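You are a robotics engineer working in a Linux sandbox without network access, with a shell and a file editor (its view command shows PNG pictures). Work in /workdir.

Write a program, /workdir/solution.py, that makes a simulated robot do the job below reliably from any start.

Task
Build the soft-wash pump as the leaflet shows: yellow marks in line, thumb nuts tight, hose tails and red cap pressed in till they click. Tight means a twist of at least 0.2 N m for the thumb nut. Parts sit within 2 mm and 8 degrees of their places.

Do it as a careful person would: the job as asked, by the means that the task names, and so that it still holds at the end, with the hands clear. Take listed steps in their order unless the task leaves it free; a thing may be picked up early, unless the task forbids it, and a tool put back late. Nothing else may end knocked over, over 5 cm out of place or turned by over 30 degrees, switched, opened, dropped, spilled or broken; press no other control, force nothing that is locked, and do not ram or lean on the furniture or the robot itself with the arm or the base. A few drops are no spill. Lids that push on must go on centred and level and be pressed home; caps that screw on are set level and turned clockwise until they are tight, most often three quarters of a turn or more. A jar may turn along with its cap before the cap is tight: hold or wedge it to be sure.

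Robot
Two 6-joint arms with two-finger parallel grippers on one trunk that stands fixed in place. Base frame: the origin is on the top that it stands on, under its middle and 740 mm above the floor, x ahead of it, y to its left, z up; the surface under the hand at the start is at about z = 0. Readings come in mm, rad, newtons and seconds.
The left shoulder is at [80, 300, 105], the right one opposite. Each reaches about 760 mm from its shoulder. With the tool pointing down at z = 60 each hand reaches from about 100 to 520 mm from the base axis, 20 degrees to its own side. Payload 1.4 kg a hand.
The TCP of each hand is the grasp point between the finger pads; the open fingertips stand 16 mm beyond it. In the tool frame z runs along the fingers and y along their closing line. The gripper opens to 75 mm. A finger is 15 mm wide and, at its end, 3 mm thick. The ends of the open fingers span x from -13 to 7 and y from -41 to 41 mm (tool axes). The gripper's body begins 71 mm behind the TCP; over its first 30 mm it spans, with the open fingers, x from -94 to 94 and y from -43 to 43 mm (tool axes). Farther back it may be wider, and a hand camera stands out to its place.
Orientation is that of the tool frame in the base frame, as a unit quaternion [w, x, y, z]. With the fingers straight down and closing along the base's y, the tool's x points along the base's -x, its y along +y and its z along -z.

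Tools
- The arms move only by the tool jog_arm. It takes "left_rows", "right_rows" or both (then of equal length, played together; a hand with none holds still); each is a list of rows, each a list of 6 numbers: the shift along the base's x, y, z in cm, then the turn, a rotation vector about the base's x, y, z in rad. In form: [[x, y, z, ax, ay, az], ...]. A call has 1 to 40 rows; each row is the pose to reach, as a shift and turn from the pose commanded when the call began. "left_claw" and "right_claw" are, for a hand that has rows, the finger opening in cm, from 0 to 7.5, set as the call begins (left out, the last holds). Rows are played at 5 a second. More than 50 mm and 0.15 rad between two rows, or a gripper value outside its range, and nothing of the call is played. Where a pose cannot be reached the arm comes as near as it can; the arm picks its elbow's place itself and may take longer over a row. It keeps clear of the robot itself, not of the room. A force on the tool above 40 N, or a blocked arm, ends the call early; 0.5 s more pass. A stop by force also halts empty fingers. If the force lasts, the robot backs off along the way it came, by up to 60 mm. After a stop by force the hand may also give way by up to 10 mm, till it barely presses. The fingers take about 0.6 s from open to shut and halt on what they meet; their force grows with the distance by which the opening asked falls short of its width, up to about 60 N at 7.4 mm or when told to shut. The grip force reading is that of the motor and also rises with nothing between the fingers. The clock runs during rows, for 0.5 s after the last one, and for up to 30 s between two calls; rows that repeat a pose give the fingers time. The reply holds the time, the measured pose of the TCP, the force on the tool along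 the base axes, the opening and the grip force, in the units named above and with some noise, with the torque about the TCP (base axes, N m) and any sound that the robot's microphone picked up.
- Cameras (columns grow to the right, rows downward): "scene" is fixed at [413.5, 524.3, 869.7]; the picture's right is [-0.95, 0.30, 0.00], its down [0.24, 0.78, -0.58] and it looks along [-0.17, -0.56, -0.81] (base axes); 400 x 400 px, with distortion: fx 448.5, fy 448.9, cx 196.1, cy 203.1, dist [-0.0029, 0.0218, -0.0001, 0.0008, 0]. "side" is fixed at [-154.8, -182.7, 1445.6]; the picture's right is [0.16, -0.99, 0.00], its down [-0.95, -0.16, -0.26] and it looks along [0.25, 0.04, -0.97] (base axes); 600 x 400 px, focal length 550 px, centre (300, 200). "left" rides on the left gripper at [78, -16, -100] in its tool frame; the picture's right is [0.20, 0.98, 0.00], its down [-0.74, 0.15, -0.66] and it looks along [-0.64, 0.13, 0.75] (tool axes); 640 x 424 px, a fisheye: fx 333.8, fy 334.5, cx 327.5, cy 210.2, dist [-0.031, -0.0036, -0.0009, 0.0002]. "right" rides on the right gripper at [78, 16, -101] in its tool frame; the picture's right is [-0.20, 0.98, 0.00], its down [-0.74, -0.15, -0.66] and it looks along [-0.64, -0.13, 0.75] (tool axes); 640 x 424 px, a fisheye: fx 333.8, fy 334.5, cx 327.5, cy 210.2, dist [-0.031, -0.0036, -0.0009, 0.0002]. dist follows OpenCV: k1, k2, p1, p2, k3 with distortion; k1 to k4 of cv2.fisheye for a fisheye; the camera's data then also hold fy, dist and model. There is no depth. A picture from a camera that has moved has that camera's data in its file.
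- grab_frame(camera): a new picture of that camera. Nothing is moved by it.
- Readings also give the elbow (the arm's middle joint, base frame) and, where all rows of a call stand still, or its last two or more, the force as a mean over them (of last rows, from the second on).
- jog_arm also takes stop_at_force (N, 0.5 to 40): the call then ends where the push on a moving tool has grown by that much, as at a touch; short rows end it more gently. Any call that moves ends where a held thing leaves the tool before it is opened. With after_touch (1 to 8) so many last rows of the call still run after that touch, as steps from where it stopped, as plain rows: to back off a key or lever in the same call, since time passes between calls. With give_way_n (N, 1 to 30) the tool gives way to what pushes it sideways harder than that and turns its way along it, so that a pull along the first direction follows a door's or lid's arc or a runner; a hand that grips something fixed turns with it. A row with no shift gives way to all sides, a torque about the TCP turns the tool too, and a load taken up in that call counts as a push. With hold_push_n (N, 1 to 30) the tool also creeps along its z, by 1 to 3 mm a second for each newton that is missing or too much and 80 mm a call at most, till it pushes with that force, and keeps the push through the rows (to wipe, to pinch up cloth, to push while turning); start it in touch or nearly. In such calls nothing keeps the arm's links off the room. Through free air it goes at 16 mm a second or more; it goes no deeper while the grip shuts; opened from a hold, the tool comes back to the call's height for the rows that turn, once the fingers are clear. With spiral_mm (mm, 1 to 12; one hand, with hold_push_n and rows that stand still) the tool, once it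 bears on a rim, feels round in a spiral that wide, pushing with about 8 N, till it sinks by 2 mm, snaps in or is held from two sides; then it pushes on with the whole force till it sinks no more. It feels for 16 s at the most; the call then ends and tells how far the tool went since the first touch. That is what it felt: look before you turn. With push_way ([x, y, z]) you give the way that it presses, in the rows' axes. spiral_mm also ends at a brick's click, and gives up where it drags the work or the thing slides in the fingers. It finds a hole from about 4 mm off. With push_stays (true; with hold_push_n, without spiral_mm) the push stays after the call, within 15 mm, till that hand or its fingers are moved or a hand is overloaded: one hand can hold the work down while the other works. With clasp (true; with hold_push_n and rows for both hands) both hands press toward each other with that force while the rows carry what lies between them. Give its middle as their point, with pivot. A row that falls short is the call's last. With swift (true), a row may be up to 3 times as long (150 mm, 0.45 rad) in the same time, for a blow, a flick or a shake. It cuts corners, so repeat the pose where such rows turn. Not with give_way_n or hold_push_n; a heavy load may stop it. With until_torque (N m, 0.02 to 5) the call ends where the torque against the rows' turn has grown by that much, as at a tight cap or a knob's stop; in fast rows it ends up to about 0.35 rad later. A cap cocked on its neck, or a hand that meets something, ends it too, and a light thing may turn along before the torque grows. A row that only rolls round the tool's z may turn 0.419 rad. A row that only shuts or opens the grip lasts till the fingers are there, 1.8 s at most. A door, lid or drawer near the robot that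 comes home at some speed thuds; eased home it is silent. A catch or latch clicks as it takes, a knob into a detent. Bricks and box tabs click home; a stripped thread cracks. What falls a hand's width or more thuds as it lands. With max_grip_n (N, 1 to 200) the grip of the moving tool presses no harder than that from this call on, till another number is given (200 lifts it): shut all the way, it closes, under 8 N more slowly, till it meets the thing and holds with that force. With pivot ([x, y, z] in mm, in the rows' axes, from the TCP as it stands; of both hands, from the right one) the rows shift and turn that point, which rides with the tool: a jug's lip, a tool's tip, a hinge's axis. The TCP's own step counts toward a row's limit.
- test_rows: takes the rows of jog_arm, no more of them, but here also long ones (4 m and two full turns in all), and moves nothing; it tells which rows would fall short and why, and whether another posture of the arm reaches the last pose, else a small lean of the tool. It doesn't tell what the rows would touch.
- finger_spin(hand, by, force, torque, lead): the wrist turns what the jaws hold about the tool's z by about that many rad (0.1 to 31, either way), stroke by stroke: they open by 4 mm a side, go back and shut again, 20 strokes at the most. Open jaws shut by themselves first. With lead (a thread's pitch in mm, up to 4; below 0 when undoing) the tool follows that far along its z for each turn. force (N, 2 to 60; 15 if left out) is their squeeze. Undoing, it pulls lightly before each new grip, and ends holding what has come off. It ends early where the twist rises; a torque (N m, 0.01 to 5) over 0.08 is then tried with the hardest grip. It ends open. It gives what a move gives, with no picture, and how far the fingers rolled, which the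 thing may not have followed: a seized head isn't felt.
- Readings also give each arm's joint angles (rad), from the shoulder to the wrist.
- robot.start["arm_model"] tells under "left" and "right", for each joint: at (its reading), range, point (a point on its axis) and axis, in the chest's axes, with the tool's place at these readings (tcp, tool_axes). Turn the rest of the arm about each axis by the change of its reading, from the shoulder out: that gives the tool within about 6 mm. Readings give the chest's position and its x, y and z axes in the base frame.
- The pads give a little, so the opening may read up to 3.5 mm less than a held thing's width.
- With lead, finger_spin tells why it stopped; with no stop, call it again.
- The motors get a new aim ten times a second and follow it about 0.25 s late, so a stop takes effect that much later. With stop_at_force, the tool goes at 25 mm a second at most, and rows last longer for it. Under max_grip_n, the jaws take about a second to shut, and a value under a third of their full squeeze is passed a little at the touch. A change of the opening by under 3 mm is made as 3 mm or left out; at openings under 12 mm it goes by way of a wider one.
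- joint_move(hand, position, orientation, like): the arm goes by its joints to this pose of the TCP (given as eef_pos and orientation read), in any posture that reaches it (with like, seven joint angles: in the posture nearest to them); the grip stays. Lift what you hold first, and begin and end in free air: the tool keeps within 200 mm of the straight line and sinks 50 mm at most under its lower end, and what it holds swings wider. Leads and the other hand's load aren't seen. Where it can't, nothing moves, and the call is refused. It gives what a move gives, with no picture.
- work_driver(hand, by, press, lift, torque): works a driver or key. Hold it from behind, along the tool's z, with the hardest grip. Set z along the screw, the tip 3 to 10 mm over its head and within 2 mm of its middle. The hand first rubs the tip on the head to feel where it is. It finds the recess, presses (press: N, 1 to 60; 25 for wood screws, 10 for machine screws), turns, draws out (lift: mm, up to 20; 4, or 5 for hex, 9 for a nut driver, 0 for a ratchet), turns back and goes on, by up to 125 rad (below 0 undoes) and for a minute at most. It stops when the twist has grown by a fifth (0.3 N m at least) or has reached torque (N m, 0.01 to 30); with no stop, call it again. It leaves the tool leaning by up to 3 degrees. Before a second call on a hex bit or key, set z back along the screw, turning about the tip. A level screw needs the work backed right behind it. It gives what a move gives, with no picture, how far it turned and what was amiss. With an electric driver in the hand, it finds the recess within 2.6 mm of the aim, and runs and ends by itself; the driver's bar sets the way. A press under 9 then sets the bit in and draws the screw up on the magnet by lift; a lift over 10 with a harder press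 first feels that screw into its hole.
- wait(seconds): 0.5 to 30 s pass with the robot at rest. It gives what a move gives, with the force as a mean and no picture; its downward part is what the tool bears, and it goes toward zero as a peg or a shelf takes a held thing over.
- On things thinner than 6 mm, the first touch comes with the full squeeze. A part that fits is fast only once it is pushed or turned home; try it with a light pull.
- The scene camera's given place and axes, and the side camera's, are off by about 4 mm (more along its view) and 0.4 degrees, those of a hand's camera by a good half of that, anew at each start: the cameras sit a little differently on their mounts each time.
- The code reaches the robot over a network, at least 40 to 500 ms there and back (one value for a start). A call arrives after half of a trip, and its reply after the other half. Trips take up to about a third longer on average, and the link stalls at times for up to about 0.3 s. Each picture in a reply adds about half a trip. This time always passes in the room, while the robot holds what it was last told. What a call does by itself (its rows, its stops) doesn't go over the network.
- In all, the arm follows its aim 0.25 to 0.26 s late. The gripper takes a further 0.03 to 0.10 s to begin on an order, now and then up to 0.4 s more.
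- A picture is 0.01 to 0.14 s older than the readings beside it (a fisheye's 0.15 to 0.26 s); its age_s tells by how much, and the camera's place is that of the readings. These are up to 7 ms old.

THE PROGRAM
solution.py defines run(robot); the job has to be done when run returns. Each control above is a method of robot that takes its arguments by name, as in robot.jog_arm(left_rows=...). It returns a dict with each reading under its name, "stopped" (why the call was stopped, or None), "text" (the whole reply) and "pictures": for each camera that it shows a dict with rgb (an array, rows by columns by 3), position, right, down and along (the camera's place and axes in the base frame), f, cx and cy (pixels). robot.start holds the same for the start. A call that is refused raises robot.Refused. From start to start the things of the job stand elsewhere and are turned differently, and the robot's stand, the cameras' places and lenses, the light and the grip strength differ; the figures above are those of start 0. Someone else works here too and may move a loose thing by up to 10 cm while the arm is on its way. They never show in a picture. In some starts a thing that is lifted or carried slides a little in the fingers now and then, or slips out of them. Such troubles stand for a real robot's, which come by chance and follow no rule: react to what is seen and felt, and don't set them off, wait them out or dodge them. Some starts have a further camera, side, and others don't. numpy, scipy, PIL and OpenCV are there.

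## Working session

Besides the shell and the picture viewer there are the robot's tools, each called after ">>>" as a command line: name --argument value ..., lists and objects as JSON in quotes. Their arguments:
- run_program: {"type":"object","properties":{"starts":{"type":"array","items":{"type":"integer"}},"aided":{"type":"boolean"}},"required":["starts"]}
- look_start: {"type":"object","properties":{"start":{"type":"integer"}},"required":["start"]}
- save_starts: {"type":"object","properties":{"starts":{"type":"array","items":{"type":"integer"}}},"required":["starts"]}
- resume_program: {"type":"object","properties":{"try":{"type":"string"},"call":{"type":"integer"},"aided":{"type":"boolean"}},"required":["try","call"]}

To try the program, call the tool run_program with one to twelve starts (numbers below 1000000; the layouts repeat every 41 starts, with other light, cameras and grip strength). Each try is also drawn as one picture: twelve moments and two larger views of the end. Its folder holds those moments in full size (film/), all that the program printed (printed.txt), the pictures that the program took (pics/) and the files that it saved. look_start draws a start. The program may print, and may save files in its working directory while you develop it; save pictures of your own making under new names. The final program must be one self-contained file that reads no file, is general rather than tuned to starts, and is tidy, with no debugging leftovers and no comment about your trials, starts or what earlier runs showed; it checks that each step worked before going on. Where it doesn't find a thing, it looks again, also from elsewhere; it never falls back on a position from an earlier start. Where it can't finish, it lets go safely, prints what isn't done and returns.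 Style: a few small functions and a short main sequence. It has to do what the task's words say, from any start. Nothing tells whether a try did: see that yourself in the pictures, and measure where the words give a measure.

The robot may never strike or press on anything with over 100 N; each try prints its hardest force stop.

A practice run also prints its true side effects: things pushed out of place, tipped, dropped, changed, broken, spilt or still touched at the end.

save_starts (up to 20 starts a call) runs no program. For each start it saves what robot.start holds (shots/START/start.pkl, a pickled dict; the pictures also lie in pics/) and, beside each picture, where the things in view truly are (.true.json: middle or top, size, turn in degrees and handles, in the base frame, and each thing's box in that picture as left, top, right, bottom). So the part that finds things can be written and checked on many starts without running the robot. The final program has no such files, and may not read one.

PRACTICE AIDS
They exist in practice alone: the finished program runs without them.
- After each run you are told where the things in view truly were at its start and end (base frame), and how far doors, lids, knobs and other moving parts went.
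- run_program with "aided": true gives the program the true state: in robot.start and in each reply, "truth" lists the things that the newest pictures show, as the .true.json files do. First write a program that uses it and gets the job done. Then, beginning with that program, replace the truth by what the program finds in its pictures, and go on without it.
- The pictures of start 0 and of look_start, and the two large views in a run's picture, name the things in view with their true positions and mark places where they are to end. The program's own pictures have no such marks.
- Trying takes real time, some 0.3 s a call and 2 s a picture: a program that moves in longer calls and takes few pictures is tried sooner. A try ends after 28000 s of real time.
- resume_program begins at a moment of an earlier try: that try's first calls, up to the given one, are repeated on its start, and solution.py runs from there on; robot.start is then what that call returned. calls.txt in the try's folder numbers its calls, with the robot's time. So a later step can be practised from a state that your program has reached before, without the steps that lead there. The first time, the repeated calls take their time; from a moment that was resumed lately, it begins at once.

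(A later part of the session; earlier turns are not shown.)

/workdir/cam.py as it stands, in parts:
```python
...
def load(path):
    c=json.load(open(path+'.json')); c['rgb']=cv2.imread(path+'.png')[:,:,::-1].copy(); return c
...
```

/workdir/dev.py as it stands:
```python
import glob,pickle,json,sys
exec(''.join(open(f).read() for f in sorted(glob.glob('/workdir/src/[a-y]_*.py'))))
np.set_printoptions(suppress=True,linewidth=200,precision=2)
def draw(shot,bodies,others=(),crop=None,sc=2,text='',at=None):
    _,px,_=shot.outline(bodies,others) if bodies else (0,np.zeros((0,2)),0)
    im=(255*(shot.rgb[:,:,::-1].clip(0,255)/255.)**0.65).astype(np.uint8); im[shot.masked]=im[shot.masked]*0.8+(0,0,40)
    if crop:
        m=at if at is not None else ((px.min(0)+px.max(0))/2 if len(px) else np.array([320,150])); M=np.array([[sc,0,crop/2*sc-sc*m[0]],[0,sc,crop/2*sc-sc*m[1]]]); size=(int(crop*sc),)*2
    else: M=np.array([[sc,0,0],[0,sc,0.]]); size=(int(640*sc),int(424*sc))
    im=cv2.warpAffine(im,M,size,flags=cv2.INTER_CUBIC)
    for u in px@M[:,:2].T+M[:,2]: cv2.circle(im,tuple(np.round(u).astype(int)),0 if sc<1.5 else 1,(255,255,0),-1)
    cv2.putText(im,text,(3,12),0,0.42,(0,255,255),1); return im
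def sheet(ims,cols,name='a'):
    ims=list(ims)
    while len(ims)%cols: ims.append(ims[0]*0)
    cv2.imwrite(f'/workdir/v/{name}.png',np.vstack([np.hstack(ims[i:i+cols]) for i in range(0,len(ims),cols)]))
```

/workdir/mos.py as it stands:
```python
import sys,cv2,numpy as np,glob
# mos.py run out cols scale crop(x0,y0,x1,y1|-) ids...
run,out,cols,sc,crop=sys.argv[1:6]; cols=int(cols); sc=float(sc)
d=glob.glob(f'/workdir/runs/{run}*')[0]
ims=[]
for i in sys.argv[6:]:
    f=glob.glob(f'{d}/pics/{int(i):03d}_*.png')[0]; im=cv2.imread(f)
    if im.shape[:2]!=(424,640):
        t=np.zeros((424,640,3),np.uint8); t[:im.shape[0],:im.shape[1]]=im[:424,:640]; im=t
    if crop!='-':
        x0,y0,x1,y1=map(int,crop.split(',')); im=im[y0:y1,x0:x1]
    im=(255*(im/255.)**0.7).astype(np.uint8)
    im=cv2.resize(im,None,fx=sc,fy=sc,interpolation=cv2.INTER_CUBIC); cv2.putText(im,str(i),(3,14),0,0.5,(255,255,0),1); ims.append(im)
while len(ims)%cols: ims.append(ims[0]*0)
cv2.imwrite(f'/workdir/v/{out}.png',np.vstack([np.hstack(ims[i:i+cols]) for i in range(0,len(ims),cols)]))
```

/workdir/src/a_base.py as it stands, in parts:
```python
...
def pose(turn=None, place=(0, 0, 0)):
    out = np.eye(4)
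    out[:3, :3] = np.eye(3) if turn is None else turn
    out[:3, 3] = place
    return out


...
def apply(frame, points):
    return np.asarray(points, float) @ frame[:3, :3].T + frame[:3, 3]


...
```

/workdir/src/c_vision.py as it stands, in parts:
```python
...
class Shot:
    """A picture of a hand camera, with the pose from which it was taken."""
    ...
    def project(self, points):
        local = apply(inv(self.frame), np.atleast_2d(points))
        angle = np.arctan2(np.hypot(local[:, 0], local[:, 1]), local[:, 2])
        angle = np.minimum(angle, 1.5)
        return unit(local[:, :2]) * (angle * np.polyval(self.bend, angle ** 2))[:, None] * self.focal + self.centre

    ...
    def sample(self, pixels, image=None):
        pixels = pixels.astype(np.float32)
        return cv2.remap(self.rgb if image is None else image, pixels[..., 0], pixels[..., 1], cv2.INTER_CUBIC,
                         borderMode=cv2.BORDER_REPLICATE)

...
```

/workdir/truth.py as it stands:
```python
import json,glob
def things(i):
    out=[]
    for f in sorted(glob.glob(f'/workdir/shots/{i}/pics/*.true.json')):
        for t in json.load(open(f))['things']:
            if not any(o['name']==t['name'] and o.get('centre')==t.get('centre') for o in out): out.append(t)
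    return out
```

View /workdir/start0/pics/000_scene.png

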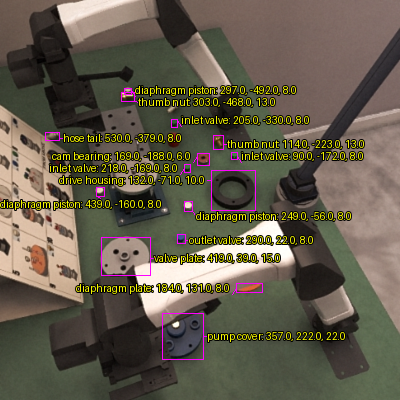

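```bash
cd /workdir && ls runs runs/006_start0/pics | head -90; ls v; python3 -c "
from truth import *
for t in things(0): print({k:v for k,v in t.items() if k!='box'})
"; cat runs/009_start0/calls.txt | head -5; ls runs/009_start0 runs/009_start0/film
```

```text
runs:
003_start3
004_start0
005_start0
006_start0
007_start0
008_start0
008_start5
009_start0
009_start41
009_start82

runs/006_start0/pics:
000_left.json
000_left.png
000_right.json
000_right.png
000_scene.json
000_scene.png
000_side.json
000_side.png
007_right.json
007_right.png
010_right.json
010_right.png
012_right.json
012_right.png
017_right.json
017_right.png
020_right.json
020_right.png
022_right.json
022_right.png
028_right.json
028_right.png
030_right.json
030_right.png
032_right.json
032_right.png
037_right.json
037_right.png
039_right.json
039_right.png
042_right.json
042_right.png
047_right.json
047_right.png
054_right.json
054_right.png
061_right.json
061_right.png
064_right.json
064_right.png
072_left.json
072_left.png
074_left.json
074_left.png
079_left.json
079_left.png
081_left.json
081_left.png
084_left.json
084_left.png
089_left.json
089_left.png
091_left.json
091_left.png
093_left.json
093_left.png
101_left.json
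101_left.png
103_left.json
103_left.png
106_left.json
106_left.png
115_right.json
115_right.png
117_right.json
117_right.png
120_right.json
120_right.png
122_right.json
122_right.png
a.png
b.png
c.png
c0.png
c41.png
c82.png
cover.png
dia.png
housing.png
vplate.png
{'name': 'cam bearing', 'centre': [169.0, -188.0, 6.0], 'size': [32.0, 32.0, 12.0], 'yaw': 81.0, 'tilt': 0, 'foot_top_z': [0.0, 12.0]}
{'name': 'drive housing', 'centre': [132.0, -71.0, 10.0], 'size': [102.0, 104.0, 20.0], 'yaw': -18.0, 'tilt': 0, 'foot_top_z': [0.0, 20.0]}
{'name': 'diaphragm plate', 'centre': [184.0, 131.0, 8.0], 'size': [102.0, 104.0, 16.0], 'yaw': -32.0, 'tilt': 0, 'foot_top_z': [0.0, 16.0]}
{'name': 'diaphragm piston', 'centre': [439.0, -160.0, 8.0], 'size': [18.0, 18.0, 16.0], 'yaw': -177.0, 'tilt': 0, 'foot_top_z': [0.0, 16.0]}
{'name': 'inlet valve', 'centre': [90.0, -172.0, 8.0], 'size': [16.0, 16.0, 16.0], 'yaw': -23.0, 'tilt': 0, 'foot_top_z': [0.0, 16.0]}
{'name': 'diaphragm piston', 'centre': [249.0, -56.0, 8.0], 'size': [18.0, 18.0, 16.0], 'yaw': -21.0, 'tilt': 0, 'foot_top_z': [0.0, 16.0]}
{'name': 'inlet valve', 'centre': [205.0, -330.0, 8.0], 'size': [16.0, 16.0, 16.0], 'yaw': 149.0, 'tilt': 0, 'foot_top_z': [0.0, 16.0]}
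{'name': 'diaphragm piston', 'centre': [297.0, -492.0, 8.0], 'size': [18.0, 18.0, 16.0], 'yaw': 52.0, 'tilt': 0, 'foot_top_z': [0.0, 16.0]}
{'name': 'inlet valve', 'centre': [218.0, -169.0, 8.0], 'size': [16.0, 16.0, 16.0], 'yaw': 17.0, 'tilt': 0, 'foot_top_z': [0.0, 16.0]}
{'name': 'valve plate', 'centre': [419.0, 39.0, 15.0], 'size': [102.0, 104.0, 30.0], 'yaw': -80.0, 'tilt': 0, 'foot_top_z': [0.0, 30.0]}
{'name': 'outlet valve', 'centre': [290.0, 22.0, 8.0], 'size': [16.0, 16.0, 16.0], 'yaw': 2.0, 'tilt': 0, 'foot_top_z': [0.0, 16.0]}
{'name': 'pump cover', 'centre': [357.0, 222.0, 22.0], 'size': [102.0, 104.0, 44.0], 'yaw': 23.0, 'tilt': 0, 'foot_top_z': [0.0, 44.0]}
{'name': 'thumb nut', 'centre': [385.0, -214.0, 13.0], 'size': [26.0, 26.0, 32.0], 'yaw': -133.0, 'tilt': 90, 'foot_top_z': [0.0, 26.0]}
{'name': 'thumb nut', 'centre': [114.0, -223.0, 13.0], 'size': [26.0, 26.0, 32.0], 'yaw': 93.0, 'tilt': 90, 'foot_top_z': [0.0, 26.0]}
{'name': 'thumb nut', 'centre': [303.0, -468.0, 13.0], 'size': [26.0, 26.0, 32.0], 'yaw': -104.0, 'tilt': 90, 'foot_top_z': [-5.0, 31.0]}
{'name': 'hose tail', 'centre': [530.0, -379.0, 8.0], 'size': [17.0, 17.0, 42.0], 'yaw': 0.0, 'tilt': 98, 'foot_top_z': [-3.0, 20.0]}
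1 2.2 s jog_arm
2 4.3 s jog_arm
3 5.5 s jog_arm
4 7.6 s jog_arm
5 10.6 s jog_arm
runs/009_start0:
calls.txt
film
film.png
log.pkl
pics
printed.txt
solution.py

runs/009_start0/film:
00_0s.png
01_28s.png
02_47s.png
03_73s.png
04_99s.png
05_127s.png
06_152s.png
07_197s.png
08_246s.png
09_311s.png
10_365s.png
11_436s.png
```

```bash
cd /workdir && python3 mos.py 006 a 3 0.8 - 7 10 12 17 20 22 28 30 32 37 39 42 && python3 mos.py 006 b 3 0.8 - 47 54 61 64 72 74 79 81 84 89 91 93
```

```text
(no output)
```

View /workdir/v/a.png

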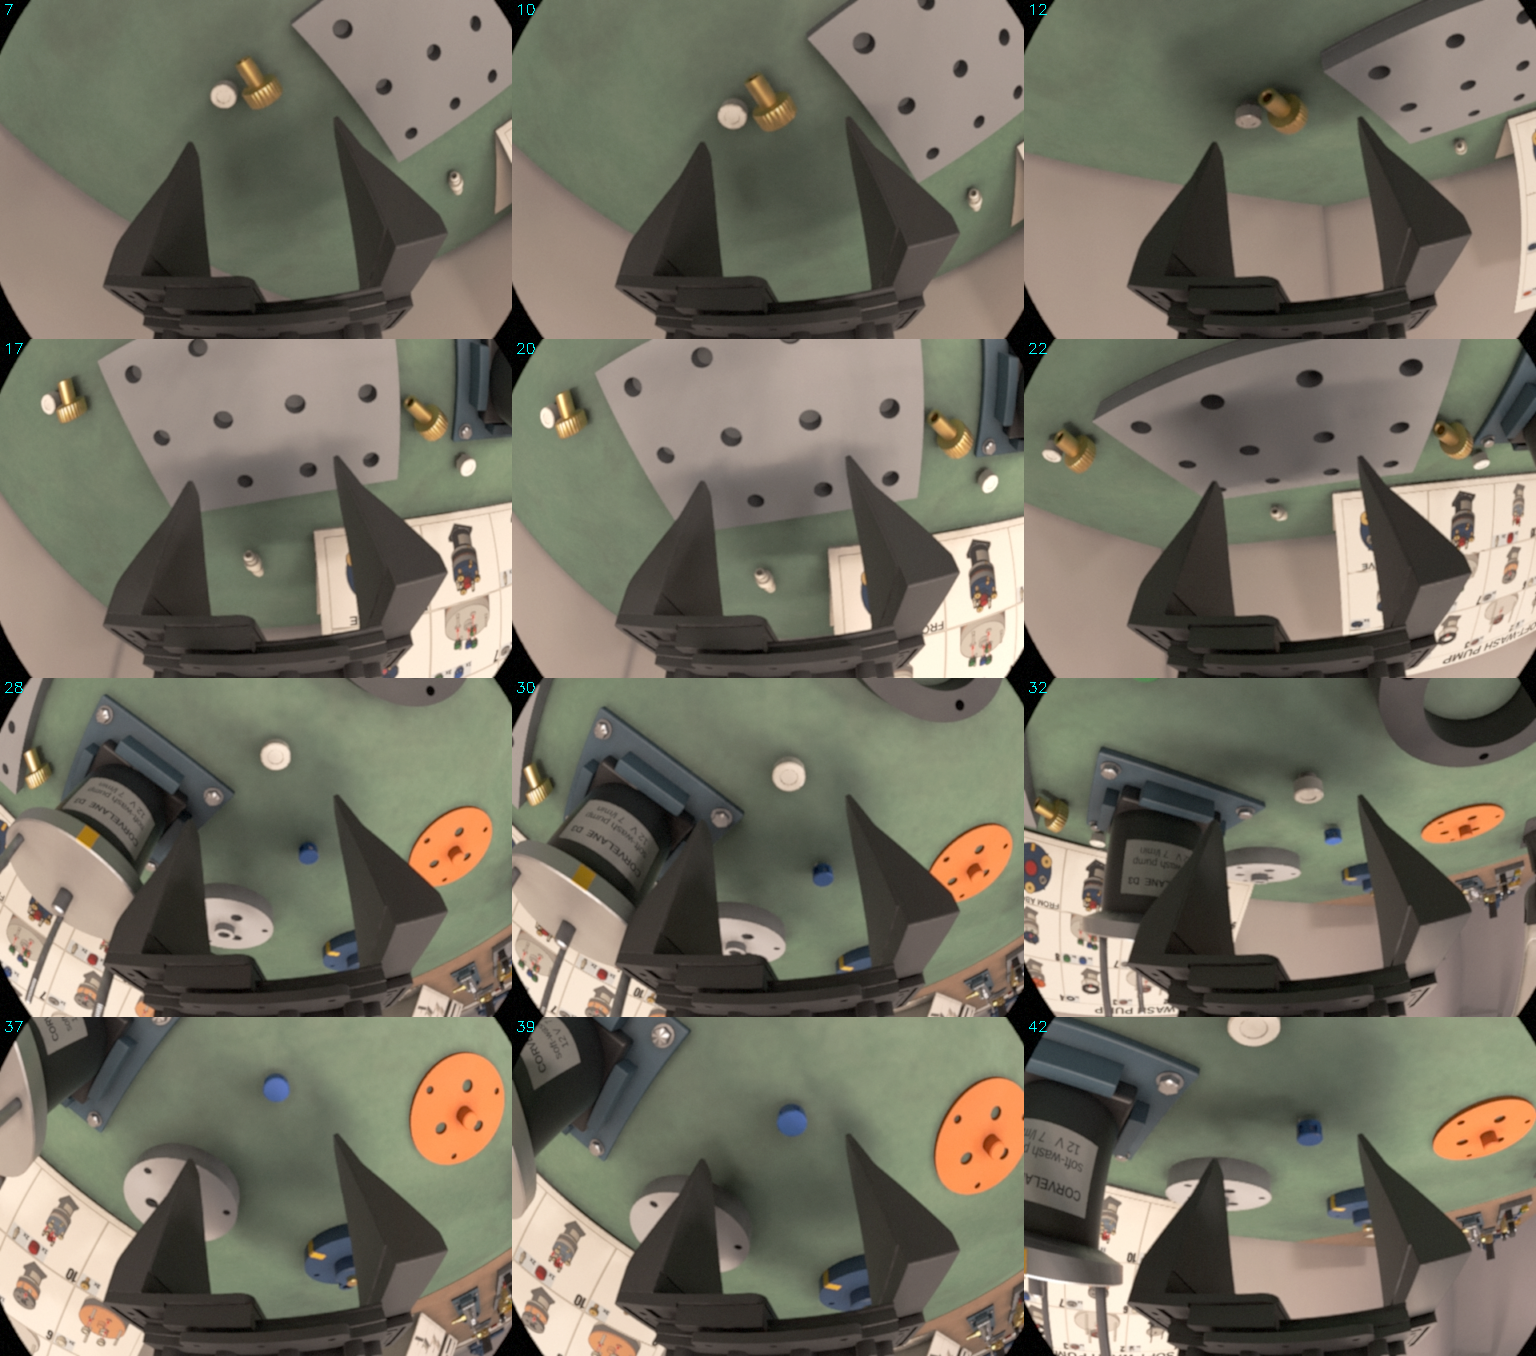

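View /workdir/v/b.png

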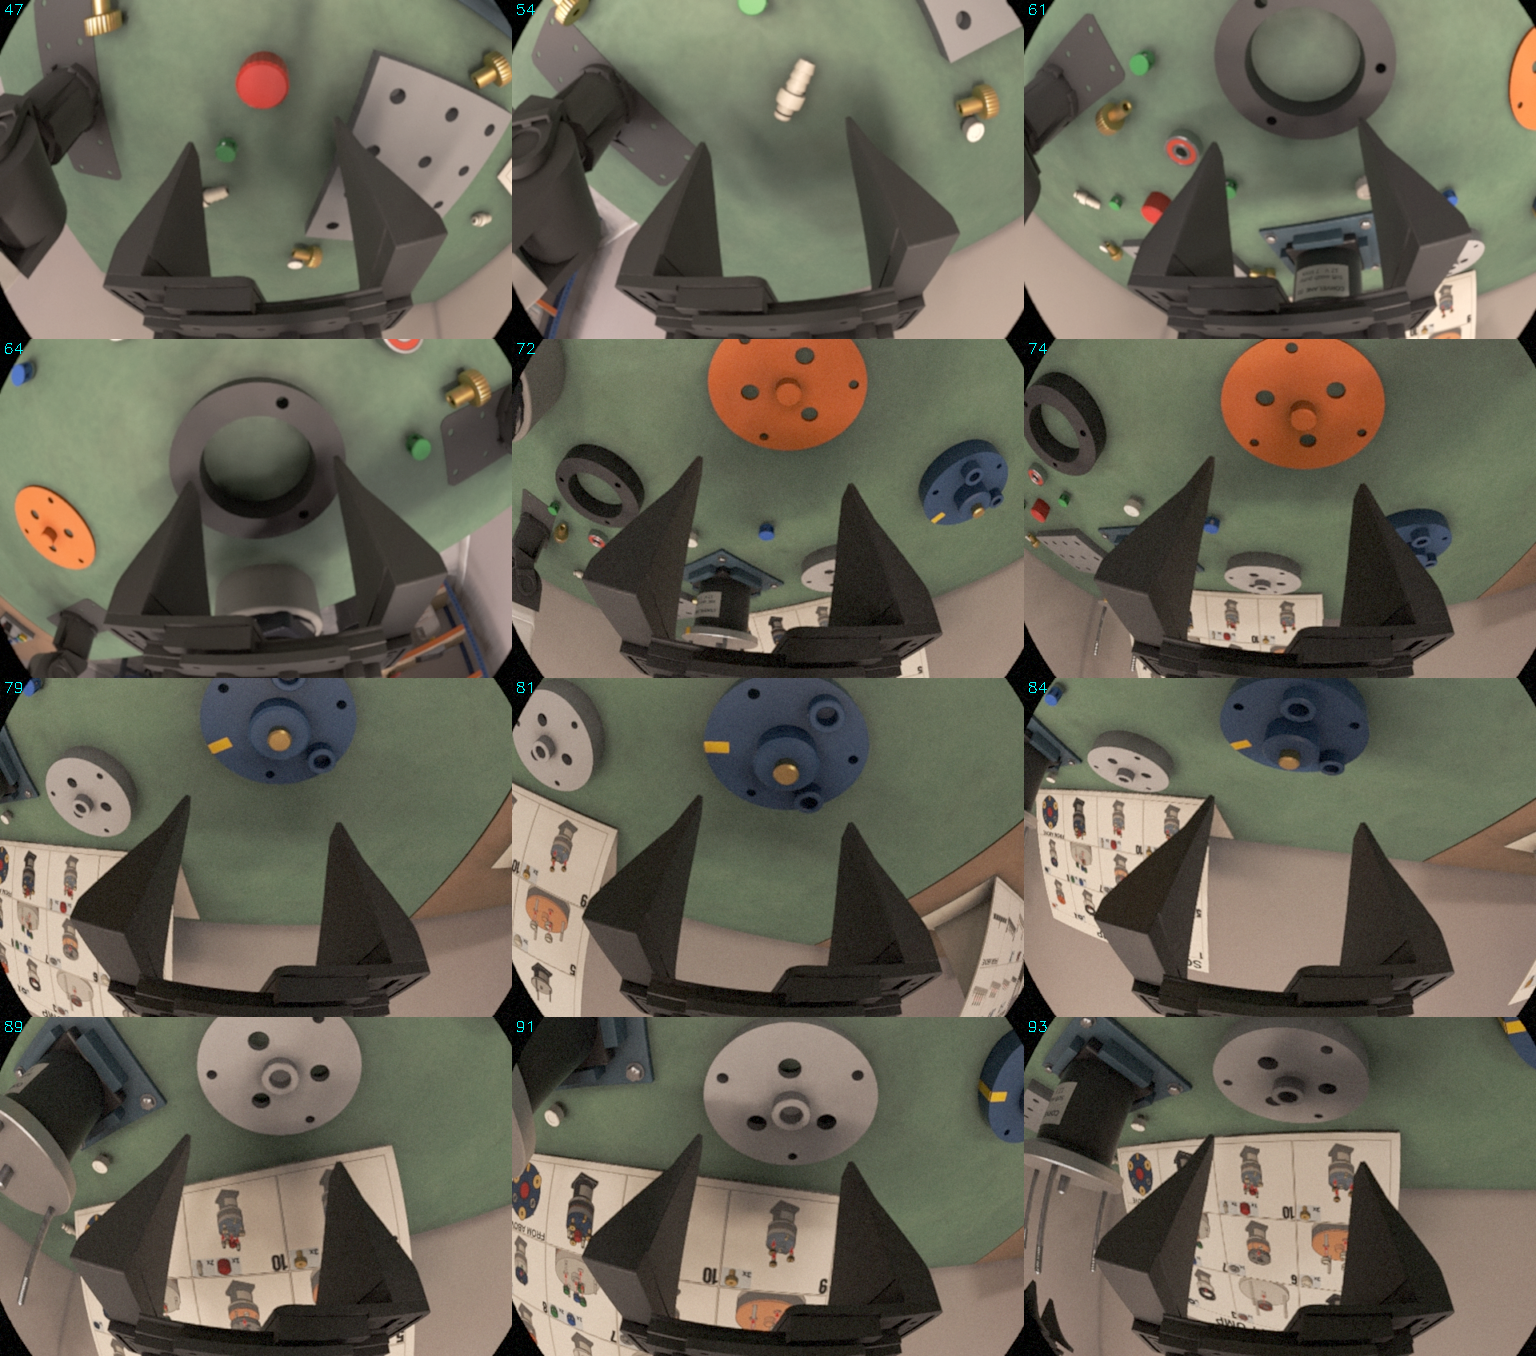

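```bash
cd /workdir && cat > p1.py <<'E'
from dev import *
st,LOG=pickle.load(open('runs/009_start0/log.pkl','rb'))
ims=[]
for e in LOG:
    if e['note']=='grip':
        s=Shot(e['cam']); im=(255*(e['cam']['rgb'][:,:,::-1]/255.)**0.5).astype(np.uint8)
        ims.append(cv2.resize(im[0:330,80:560],None,fx=1.6,fy=1.6,interpolation=cv2.INTER_CUBIC))
sheet(ims,2,'a')
E
python3 p1.py; ls runs/009_start0/film
```

```text
00_0s.png
01_28s.png
02_47s.png
03_73s.png
04_99s.png
05_127s.png
06_152s.png
07_197s.png
08_246s.png
09_311s.png
10_365s.png
11_436s.png
```

View /workdir/v/a.png

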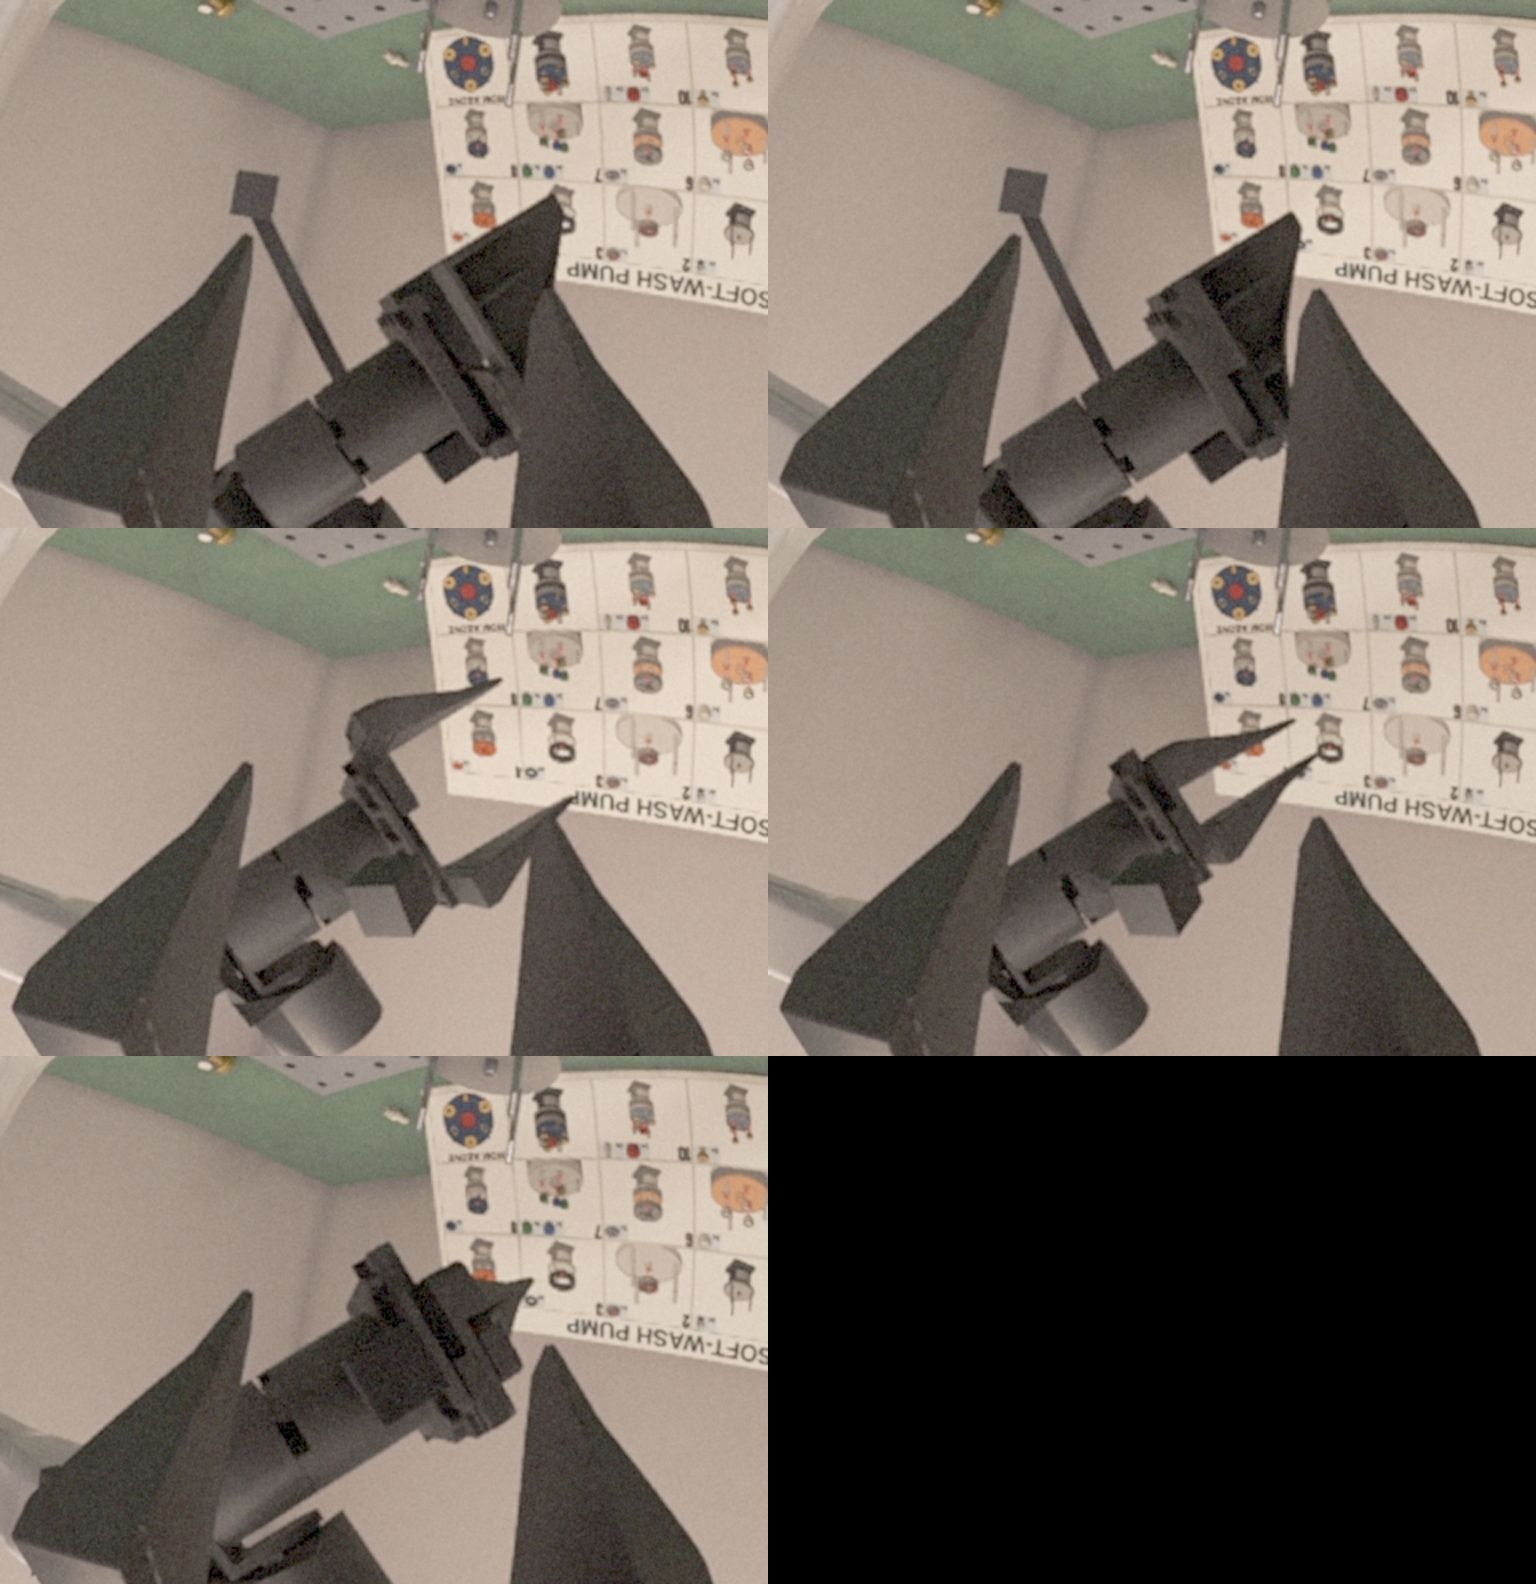

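View /workdir/runs/009_start0/film.png

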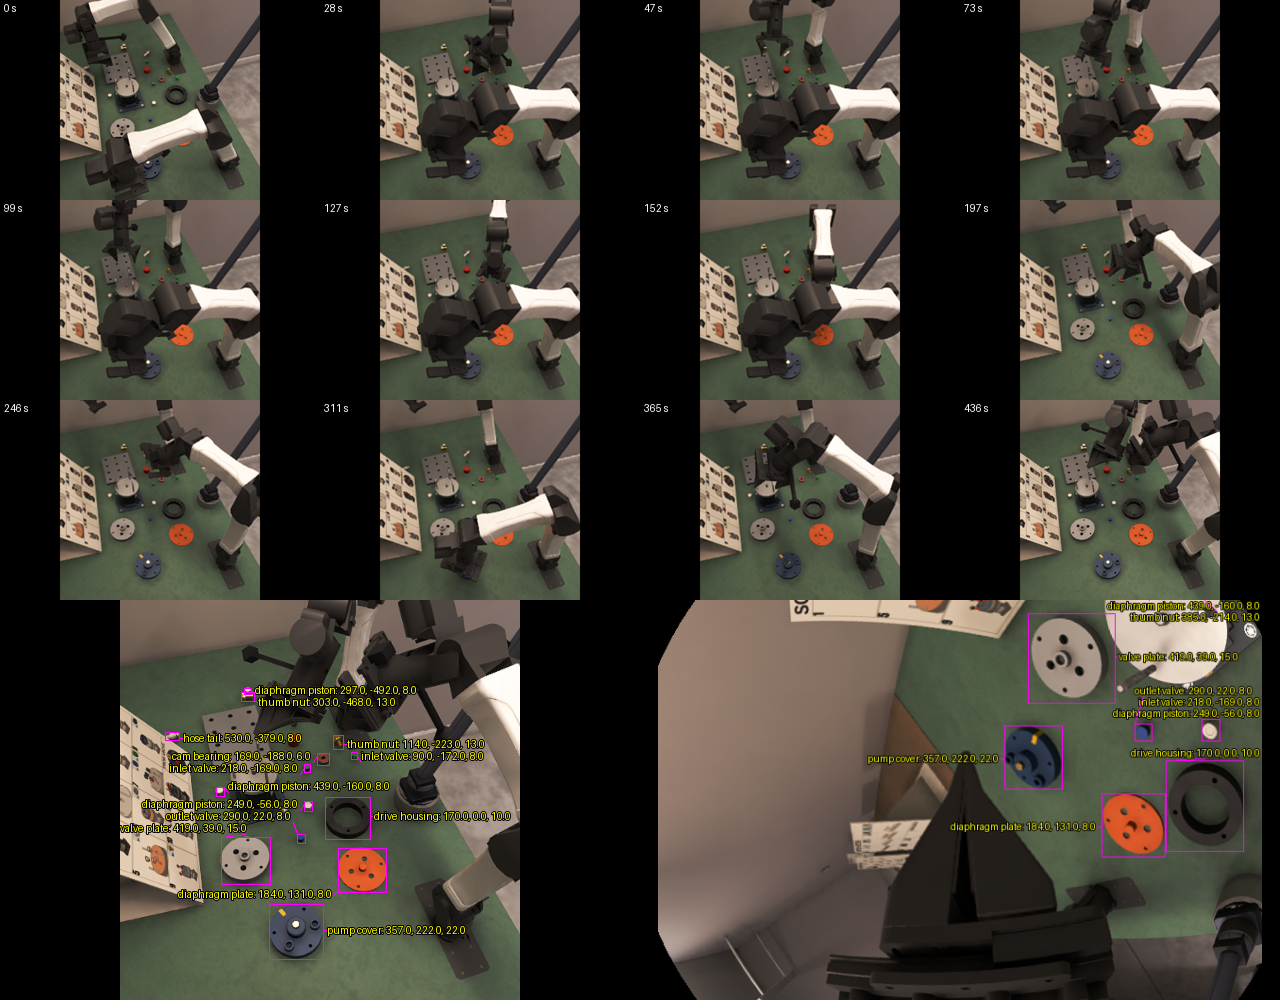

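```bash
cd /workdir && cat > p1.py <<'E'
from dev import *
st,LOG=pickle.load(open('runs/009_start0/log.pkl','rb'))
ims=[]
G=[e for e in LOG if e['note']=='grip']
for k,ax in ((1,0),(2,1),(3,1),(4,1)):
    e=G[k]; s=Shot(e['cam']); T=pose(e['other'][1],e['other'][0])
    print(k,'eye in tool',apply(inv(T),s.frame[:3,3]))
    u=np.arange(-130,160,0.4); w=np.arange(-230,50,0.4); U,W=np.meshgrid(u,w)
    P=np.zeros(U.shape+(3,)); P[...,ax]=U; P[...,2]=W
    px=s.project(apply(T,P.reshape(-1,3))).reshape(U.shape+(2,))
    im=s.sample(px); im=(255*(im[:,:,::-1].clip(0,255)/255.)**0.5).astype(np.uint8)
    for a in range(-120,160,20):
        c=int((a+130)/0.4); cv2.line(im,(c,0),(c,im.shape[0]),(0,255,255) if a==0 else (200,120,0),1); cv2.putText(im,str(a),(c,12),0,0.4,(0,0,255),1)
    for a in range(-220,50,20):
        c=int((a+230)/0.4); cv2.line(im,(0,c),(im.shape[1],c),(0,255,255) if a==0 else (200,120,0),1); cv2.putText(im,str(a),(0,c),0,0.4,(0,0,255),1)
    ims.append(im)
sheet(ims,2,'a')
E
python3 p1.py
```

```text
1 eye in tool [ 19.33 279.12 -99.59]
2 eye in tool [ 277.9   -17.56 -102.34]
3 eye in tool [ 278.09  -16.03 -101.72]
4 eye in tool [-279.54   20.11  -97.85]
```

View /workdir/v/a.png

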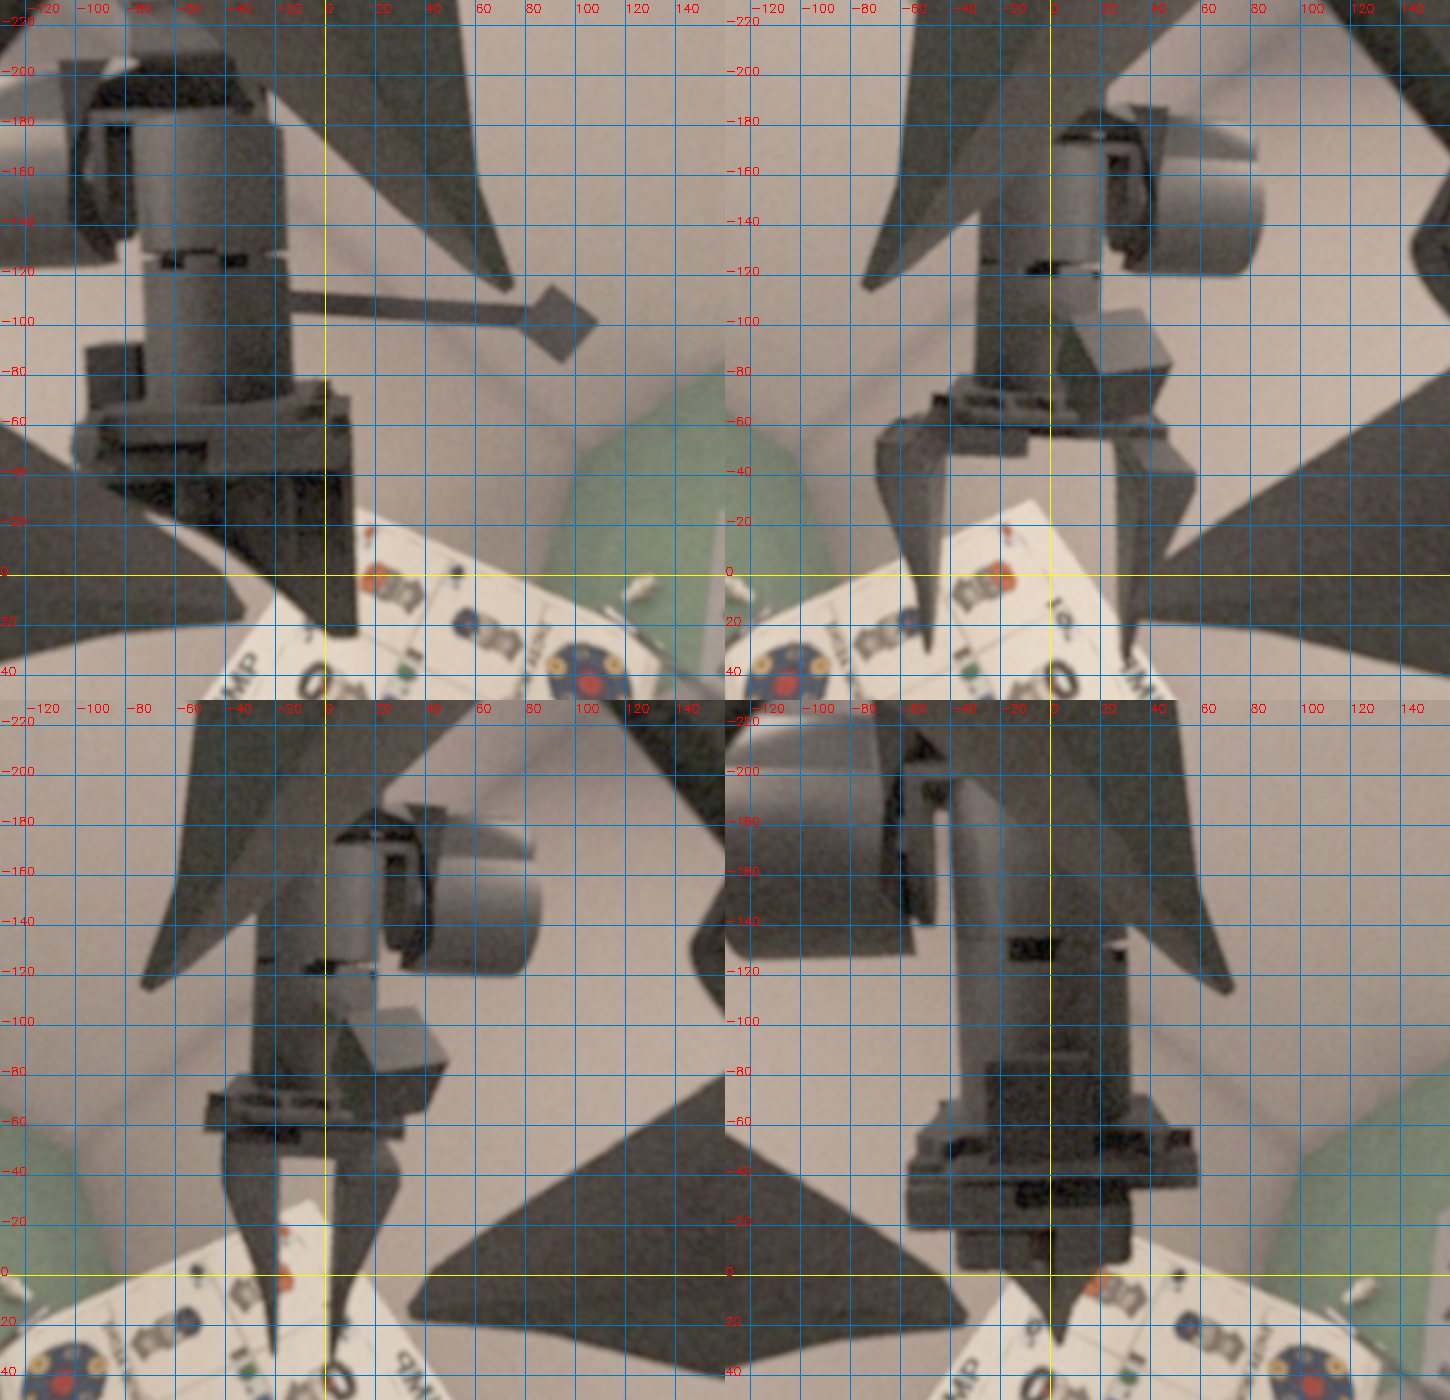

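```bash
cd /workdir && tail -30 runs/007_start0/solution.py; head -c 5000 runs/007_start0/printed.txt; echo; tail -22 runs/008_start0/solution.py; head -c 3000 runs/008_start5/printed.txt
```

```text
            n+=1
        return s.rows(h,ps[1:]+ps[-1:],**kw)
    def go(s,h,p,R,**kw):
        K=s.K[h]; q,ok=K.ik(np.array(p,float),R,K.at)
        if not ok or K.margin(q).min()<0.01: print('UNREACH',h,p,q.round(2)); return False
        return s.goq(h,q,**kw)
    def az(s,h,p): return np.arctan2(p[1]-(300 if h=='left' else -300),p[0]-60)
    def up(s,h,az=None):
        q=s.qc[h].copy(); q[1:5]=[0.15,1.0,1.3,np.pi/2]; s.goq(h,q)
        if az is not None: q[0]=az*s.K[h].ax[0,2]; s.goq(h,q)
    def view(s,h,P,tilt,yaw,at,spin=0,note=''):
        P=np.array(P,float); R=Rz(s.az(h,P)+yaw)@Ry(-tilt)@DOWN@Rz(spin); p=P-R@np.array(at,float)
        if s.go(h,p,R): s.shot(h,note)
    def shot(s,h,note=''):
        r=s.robot.grab_frame(camera=h); LOG.append(dict(h=h,note=note,q=s.q(h),qc=s.qc[h].copy(),pose=s.pose(h),cmd=s.cmd[h]))
        LOG[-1]['cam']={k:v for k,v in r['pictures'][h].items()}; return r['pictures'][h]
def run(robot):
    B=Bot(robot); M=np.array([354,-110,100.])
    B.up('left'); B.up('right')
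    h='right'
    B.up(h,B.az(h,M))
    B.view(h,M,0.35,0,(5,0,125),note='motor')
    q0=B.qc[h].copy()
    for j in range(6):
        for k in list(range(1,9))+list(range(7,-9,-1))+list(range(-7,1)):
            q=q0.copy(); q[j]+=k*0.004; B.goq(h,q)
            if k%2==0: B.shot(h,f'j{j} {k}')
            else: LOG.append(dict(h=h,note=f'n{j} {k}',q=B.q(h),qc=B.qc[h].copy(),pose=B.pose(h),cmd=B.cmd[h]))
            LOG[-1]['F']=B.r[h+'_wrist_force']
    pickle.dump(LOG,open('log.pkl','wb'))

    np.set_printoptions(suppress=True,linewidth=200)
    B=Bot(robot); M=np.array([354,-110,100.])
    B.up('left'); B.up('right')
    h='right'; K=B.K[h]
    B.up(h,B.az(h,M))
    B.view(h,M,0.35,0,(5,0,125),note='motor')
    q0=B.qc[h].copy(); rng=np.random.default_rng(0)
    S=np.array([1,1,-1,1,1,1.])
    def dith(a,n,rep,sg=S): return [sg*a*(1-i/n)*(-1)**i for i in range(n) for _ in range(rep)]
    meth={'plain':[],
      'dith.02x10':dith(.02,10,1),'dith.02x20':dith(.02,20,1),'dith.012x20':dith(.012,20,1),'dith.03x30':dith(.03,30,1),'dith.02x36':dith(.02,36,1),
      'dith.015x16r2':dith(.015,16,2),'dith.015x12r3':dith(.015,12,3),
      'run1':[S*.03]*3,'run3':[S*.03]*2+[S*.02,S*.01],'run6':[S*.03]*2+[S*.03*(1-i/6) for i in range(1,6)],'runfast':[S*.06]*3,
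      }
    for name,seq in meth.items():
        E=[];EQ=[]
        for k in range(14):
            q=q0+rng.uniform(-.012,.012,6)
            B.rows(h,[K.fk(q+d) for d in seq]+[K.fk(q)]*2)
            E.append(B.pose(h)[0]-B.cmd[h][0]); EQ.append(B.q(h)-q)
        E=np.array(E);EQ=np.array(EQ)*1000
        print(name.ljust(14),'mean',E.mean(0).round(2),'std',E.std(0).round(2),'q mean',EQ.mean(0).round(1),'std',EQ.std(0).round(1))
plain          mean [ 0.28  0.02 -0.95] std [1.8  0.72 3.44] q mean [-1.6 -0.1  4.1 -3.7 -1.9 -1.5] std [2.5 6.9 7.7 5.5 4.  4.4]
dith.02x10     mean [-0.52  0.01 -1.04] std [0.52 0.4  0.61] q mean [ 1.2 -0.1  3.7 -0.7 -0.1 -0.9] std [1.2 2.  2.6 2.1 1.5 1.6]
dith.02x20     mean [ 0.12  0.12 -0.81] std [0.42 0.46 0.31] q mean [ 0.4  0.1  3.3 -2.4  1.6  1.2] std [1.6 1.9 1.2 1.9 1.  1.5]
dith.012x20    mean [ 0.14 -0.08 -1.06] std [0.49 0.58 0.8 ] q mean [-0.3  0.4  3.9 -2.9  0.3 -0.2] std [1.1 2.8 2.9 2.5 1.3 1.8]
dith.03x30     mean [ 0.21 -0.03 -0.97] std [0.33 0.31 0.8 ] q mean [-0.4 -0.2  4.  -2.5  0.4 -0.9] std [1.4 1.6 3.6 2.7 1.2 1.9]
dith.02x36     mean [-0.04  0.05 -0.93] std [0.28 0.38 0.49] q mean [ 0.6 -0.9  4.5 -3.1  0.6 -0.9] std [0.9 1.1 2.2 1.3 0.8 2. ]
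dith.015x16r2  mean [-0.28 -0.22 -1.08] std [0.41 0.38 0.48] q mean [-0.4 -0.8  4.5 -1.4 -0.1 -0.6] std [2.  1.3 2.2 2.1 2.2 1.9]
dith.015x12r3  mean [ 0.08 -0.26 -1.04] std [0.41 0.39 0.51] q mean [-0.4 -1.   5.5 -3.3  1.8  0.4] std [1.4 1.8 2.9 2.2 1.9 1.7]
run1           mean [ 0.05  0.87 -1.77] std [0.45 0.79 1.06] q mean [ 5.9 10.1 -5.   6.   8.8  5. ] std [3.2 3.  6.4 4.2 2.4 2.4]
run3           mean [-0.1   0.2  -1.66] std [0.56 0.48 0.79] q mean [ 3.8  9.4 -4.8  7.9  7.1  4.3] std [1.6 3.1 5.4 4.1 2.2 2.2]
run6           mean [ 0.02 -0.17 -2.55] std [0.42 0.53 0.38] q mean [ 2.8  9.5 -1.8  6.2  7.5  4.3] std [2.4 3.8 4.8 4.3 3.3 2.4]
runfast        mean [ 0.4   1.   -2.17] std [0.84 0.61 0.56] q mean [ 6.  11.  -4.8  4.5  9.1  5.1] std [2.1 3.9 4.6 2.5 2.4 2.8]
```

```bash
cd /workdir && cat > p2.py <<'E'
from dev import *
L=pickle.load(open('runs/007_start0/log.pkl','rb'))[1:]
q0=L[0]['qc'].copy(); q0[0]-=0.004
for j in range(6):
    ee=[e for e in L if e['note'][1]==str(j)]
    print(j,'cmd ',' '.join('%5.0f'%(1000*(e['qc'][j]-q0[j])) for e in ee))
    print(j,'read',' '.join('%5.0f'%(1000*(e['q'][j]-q0[j])) for e in ee))
    print(j,'Fz  ',' '.join('%5.1f'%(e['F'][2]) for e in ee))
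E
python3 p2.py
```

```text
0 cmd      4     8    12    16    20    24    28    32    28    24    20    16    12     8     4     0    -4    -8   -12   -16   -20   -24   -28   -32   -28   -24   -20   -16   -12    -8    -4    -0
0 read     4     7     9     9    12    21    21    30    28    25    23    21    19    16    12     7     2    -5    -7   -12   -14   -17   -24   -24   -24   -24   -21   -19   -14   -14    -9    -5
0 Fz     1.6   0.4   1.7   0.9   1.0   0.3   1.5   0.9   1.7   0.4   1.1   0.7  -0.2  -0.7  -1.8  -0.6  -1.5   0.4  -0.6  -0.3  -0.8  -0.7   0.6   0.7   0.0   2.3   0.8   0.3   0.7   0.4   0.0   1.1
1 cmd      4     8    12    16    20    24    28    32    28    24    20    16    12     8     4    -0    -4    -8   -12   -16   -20   -24   -28   -32   -28   -24   -20   -16   -12    -8    -4    -0
1 read     7     7     7     7    11    11    20    20    20    20    20    20    20    18    18    13    13     6     6    -3    -5    -7   -15   -15   -15   -15   -15   -15   -15    -8    -8    -8
1 Fz     1.3   2.2  -0.6   1.2  -1.3  -0.1  -0.1   1.4   0.4  -1.1  -0.2  -2.0   0.4   1.5  -0.6   0.8  -0.7   1.6  -0.1   2.0  -0.5  -0.8   0.7   0.9  -0.3   1.5   0.1  -0.1   1.0  -1.2   0.3   1.6
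2 cmd      4     8    12    16    20    24    28    32    28    24    20    16    12     8     4    -0    -4    -8   -12   -16   -20   -24   -28   -32   -28   -24   -20   -16   -12    -8    -4    -0
2 read     1     5     5    10    14    19    20    29    29    29    24    24    15    10     7     7     3    -6    -6    -6   -16   -18   -20   -28   -28   -28   -23   -18   -16    -7    -6    -4
2 Fz     0.8   1.9   0.7  -0.9   0.7  -1.3  -1.2   1.7   0.1  -1.1  -1.2  -0.7  -2.7  -1.8  -2.4   0.0  -3.4  -3.3  -2.4  -1.3  -2.4   0.3  -2.0  -2.3   0.0   2.9   2.3  -1.2   2.6  -0.9   1.9   2.1
3 cmd      4     8    12    16    20    24    28    32    28    24    20    16    12     8     4     0    -4    -8   -12   -16   -20   -24   -28   -32   -28   -24   -20   -16   -12    -8    -4     0
3 read     2     8     8    15    15    15    23    25    25    25    23    22    18    18    16     8     6     6    -3    -5    -5   -15   -17   -19   -19   -19   -17   -17   -17    -8    -6    -6
3 Fz     2.0   3.0   1.8  -2.4   0.2   1.0   0.0   0.8  -0.9  -2.2   0.3   1.0   0.4  -0.6  -2.1  -1.5  -1.3  -1.7  -0.8  -0.5  -1.9  -0.1  -0.5  -1.5   0.3   1.5  -2.1   0.6   1.4  -3.2  -0.4   2.2
4 cmd      4     8    12    16    20    24    28    32    28    24    20    16    12     8     4     0    -4    -8   -12   -16   -20   -24   -28   -32   -28   -24   -20   -16   -12    -8    -4    -0
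4 read     2     2     2     7    10    10    12    24    22    22    24    21    16    16    10    10     7     5     0     0    -9    -9   -21   -25   -23   -25   -25   -21   -16   -16   -16   -11
4 Fz    -0.4   0.4  -0.7   0.6   0.1   2.1   0.7  -0.3   0.8   0.6   0.3  -1.5  -0.1   0.7   1.5   0.9   0.2   0.8   0.7  -0.3   1.2   0.0  -1.3  -2.6  -0.8   0.2   0.3   1.8  -0.7  -1.1  -1.5  -1.7
5 cmd      4     8    12    16    20    24    28    32    28    24    20    16    12     8     4     0    -4    -8   -12   -16   -20   -24   -28   -32   -28   -24   -20   -16   -12    -8    -4    -0
5 read     2     2     2    12    12    19    19    21    21    21    21    21    17    17    14    12     3     3     2   -14   -14   -14   -17   -26   -24   -24   -23   -23   -21   -12   -12   -12
5 Fz    -2.9  -1.9  -0.4  -0.7  -0.6   0.4  -0.7  -0.7  -1.4  -1.2  -1.0   0.1   0.2   1.5   0.6   0.3  -2.9  -1.1  -2.2   0.2  -0.1   0.9  -0.8  -1.8   1.4  -0.4  -1.9  -1.2  -2.2  -1.1  -0.4  -0.1
```

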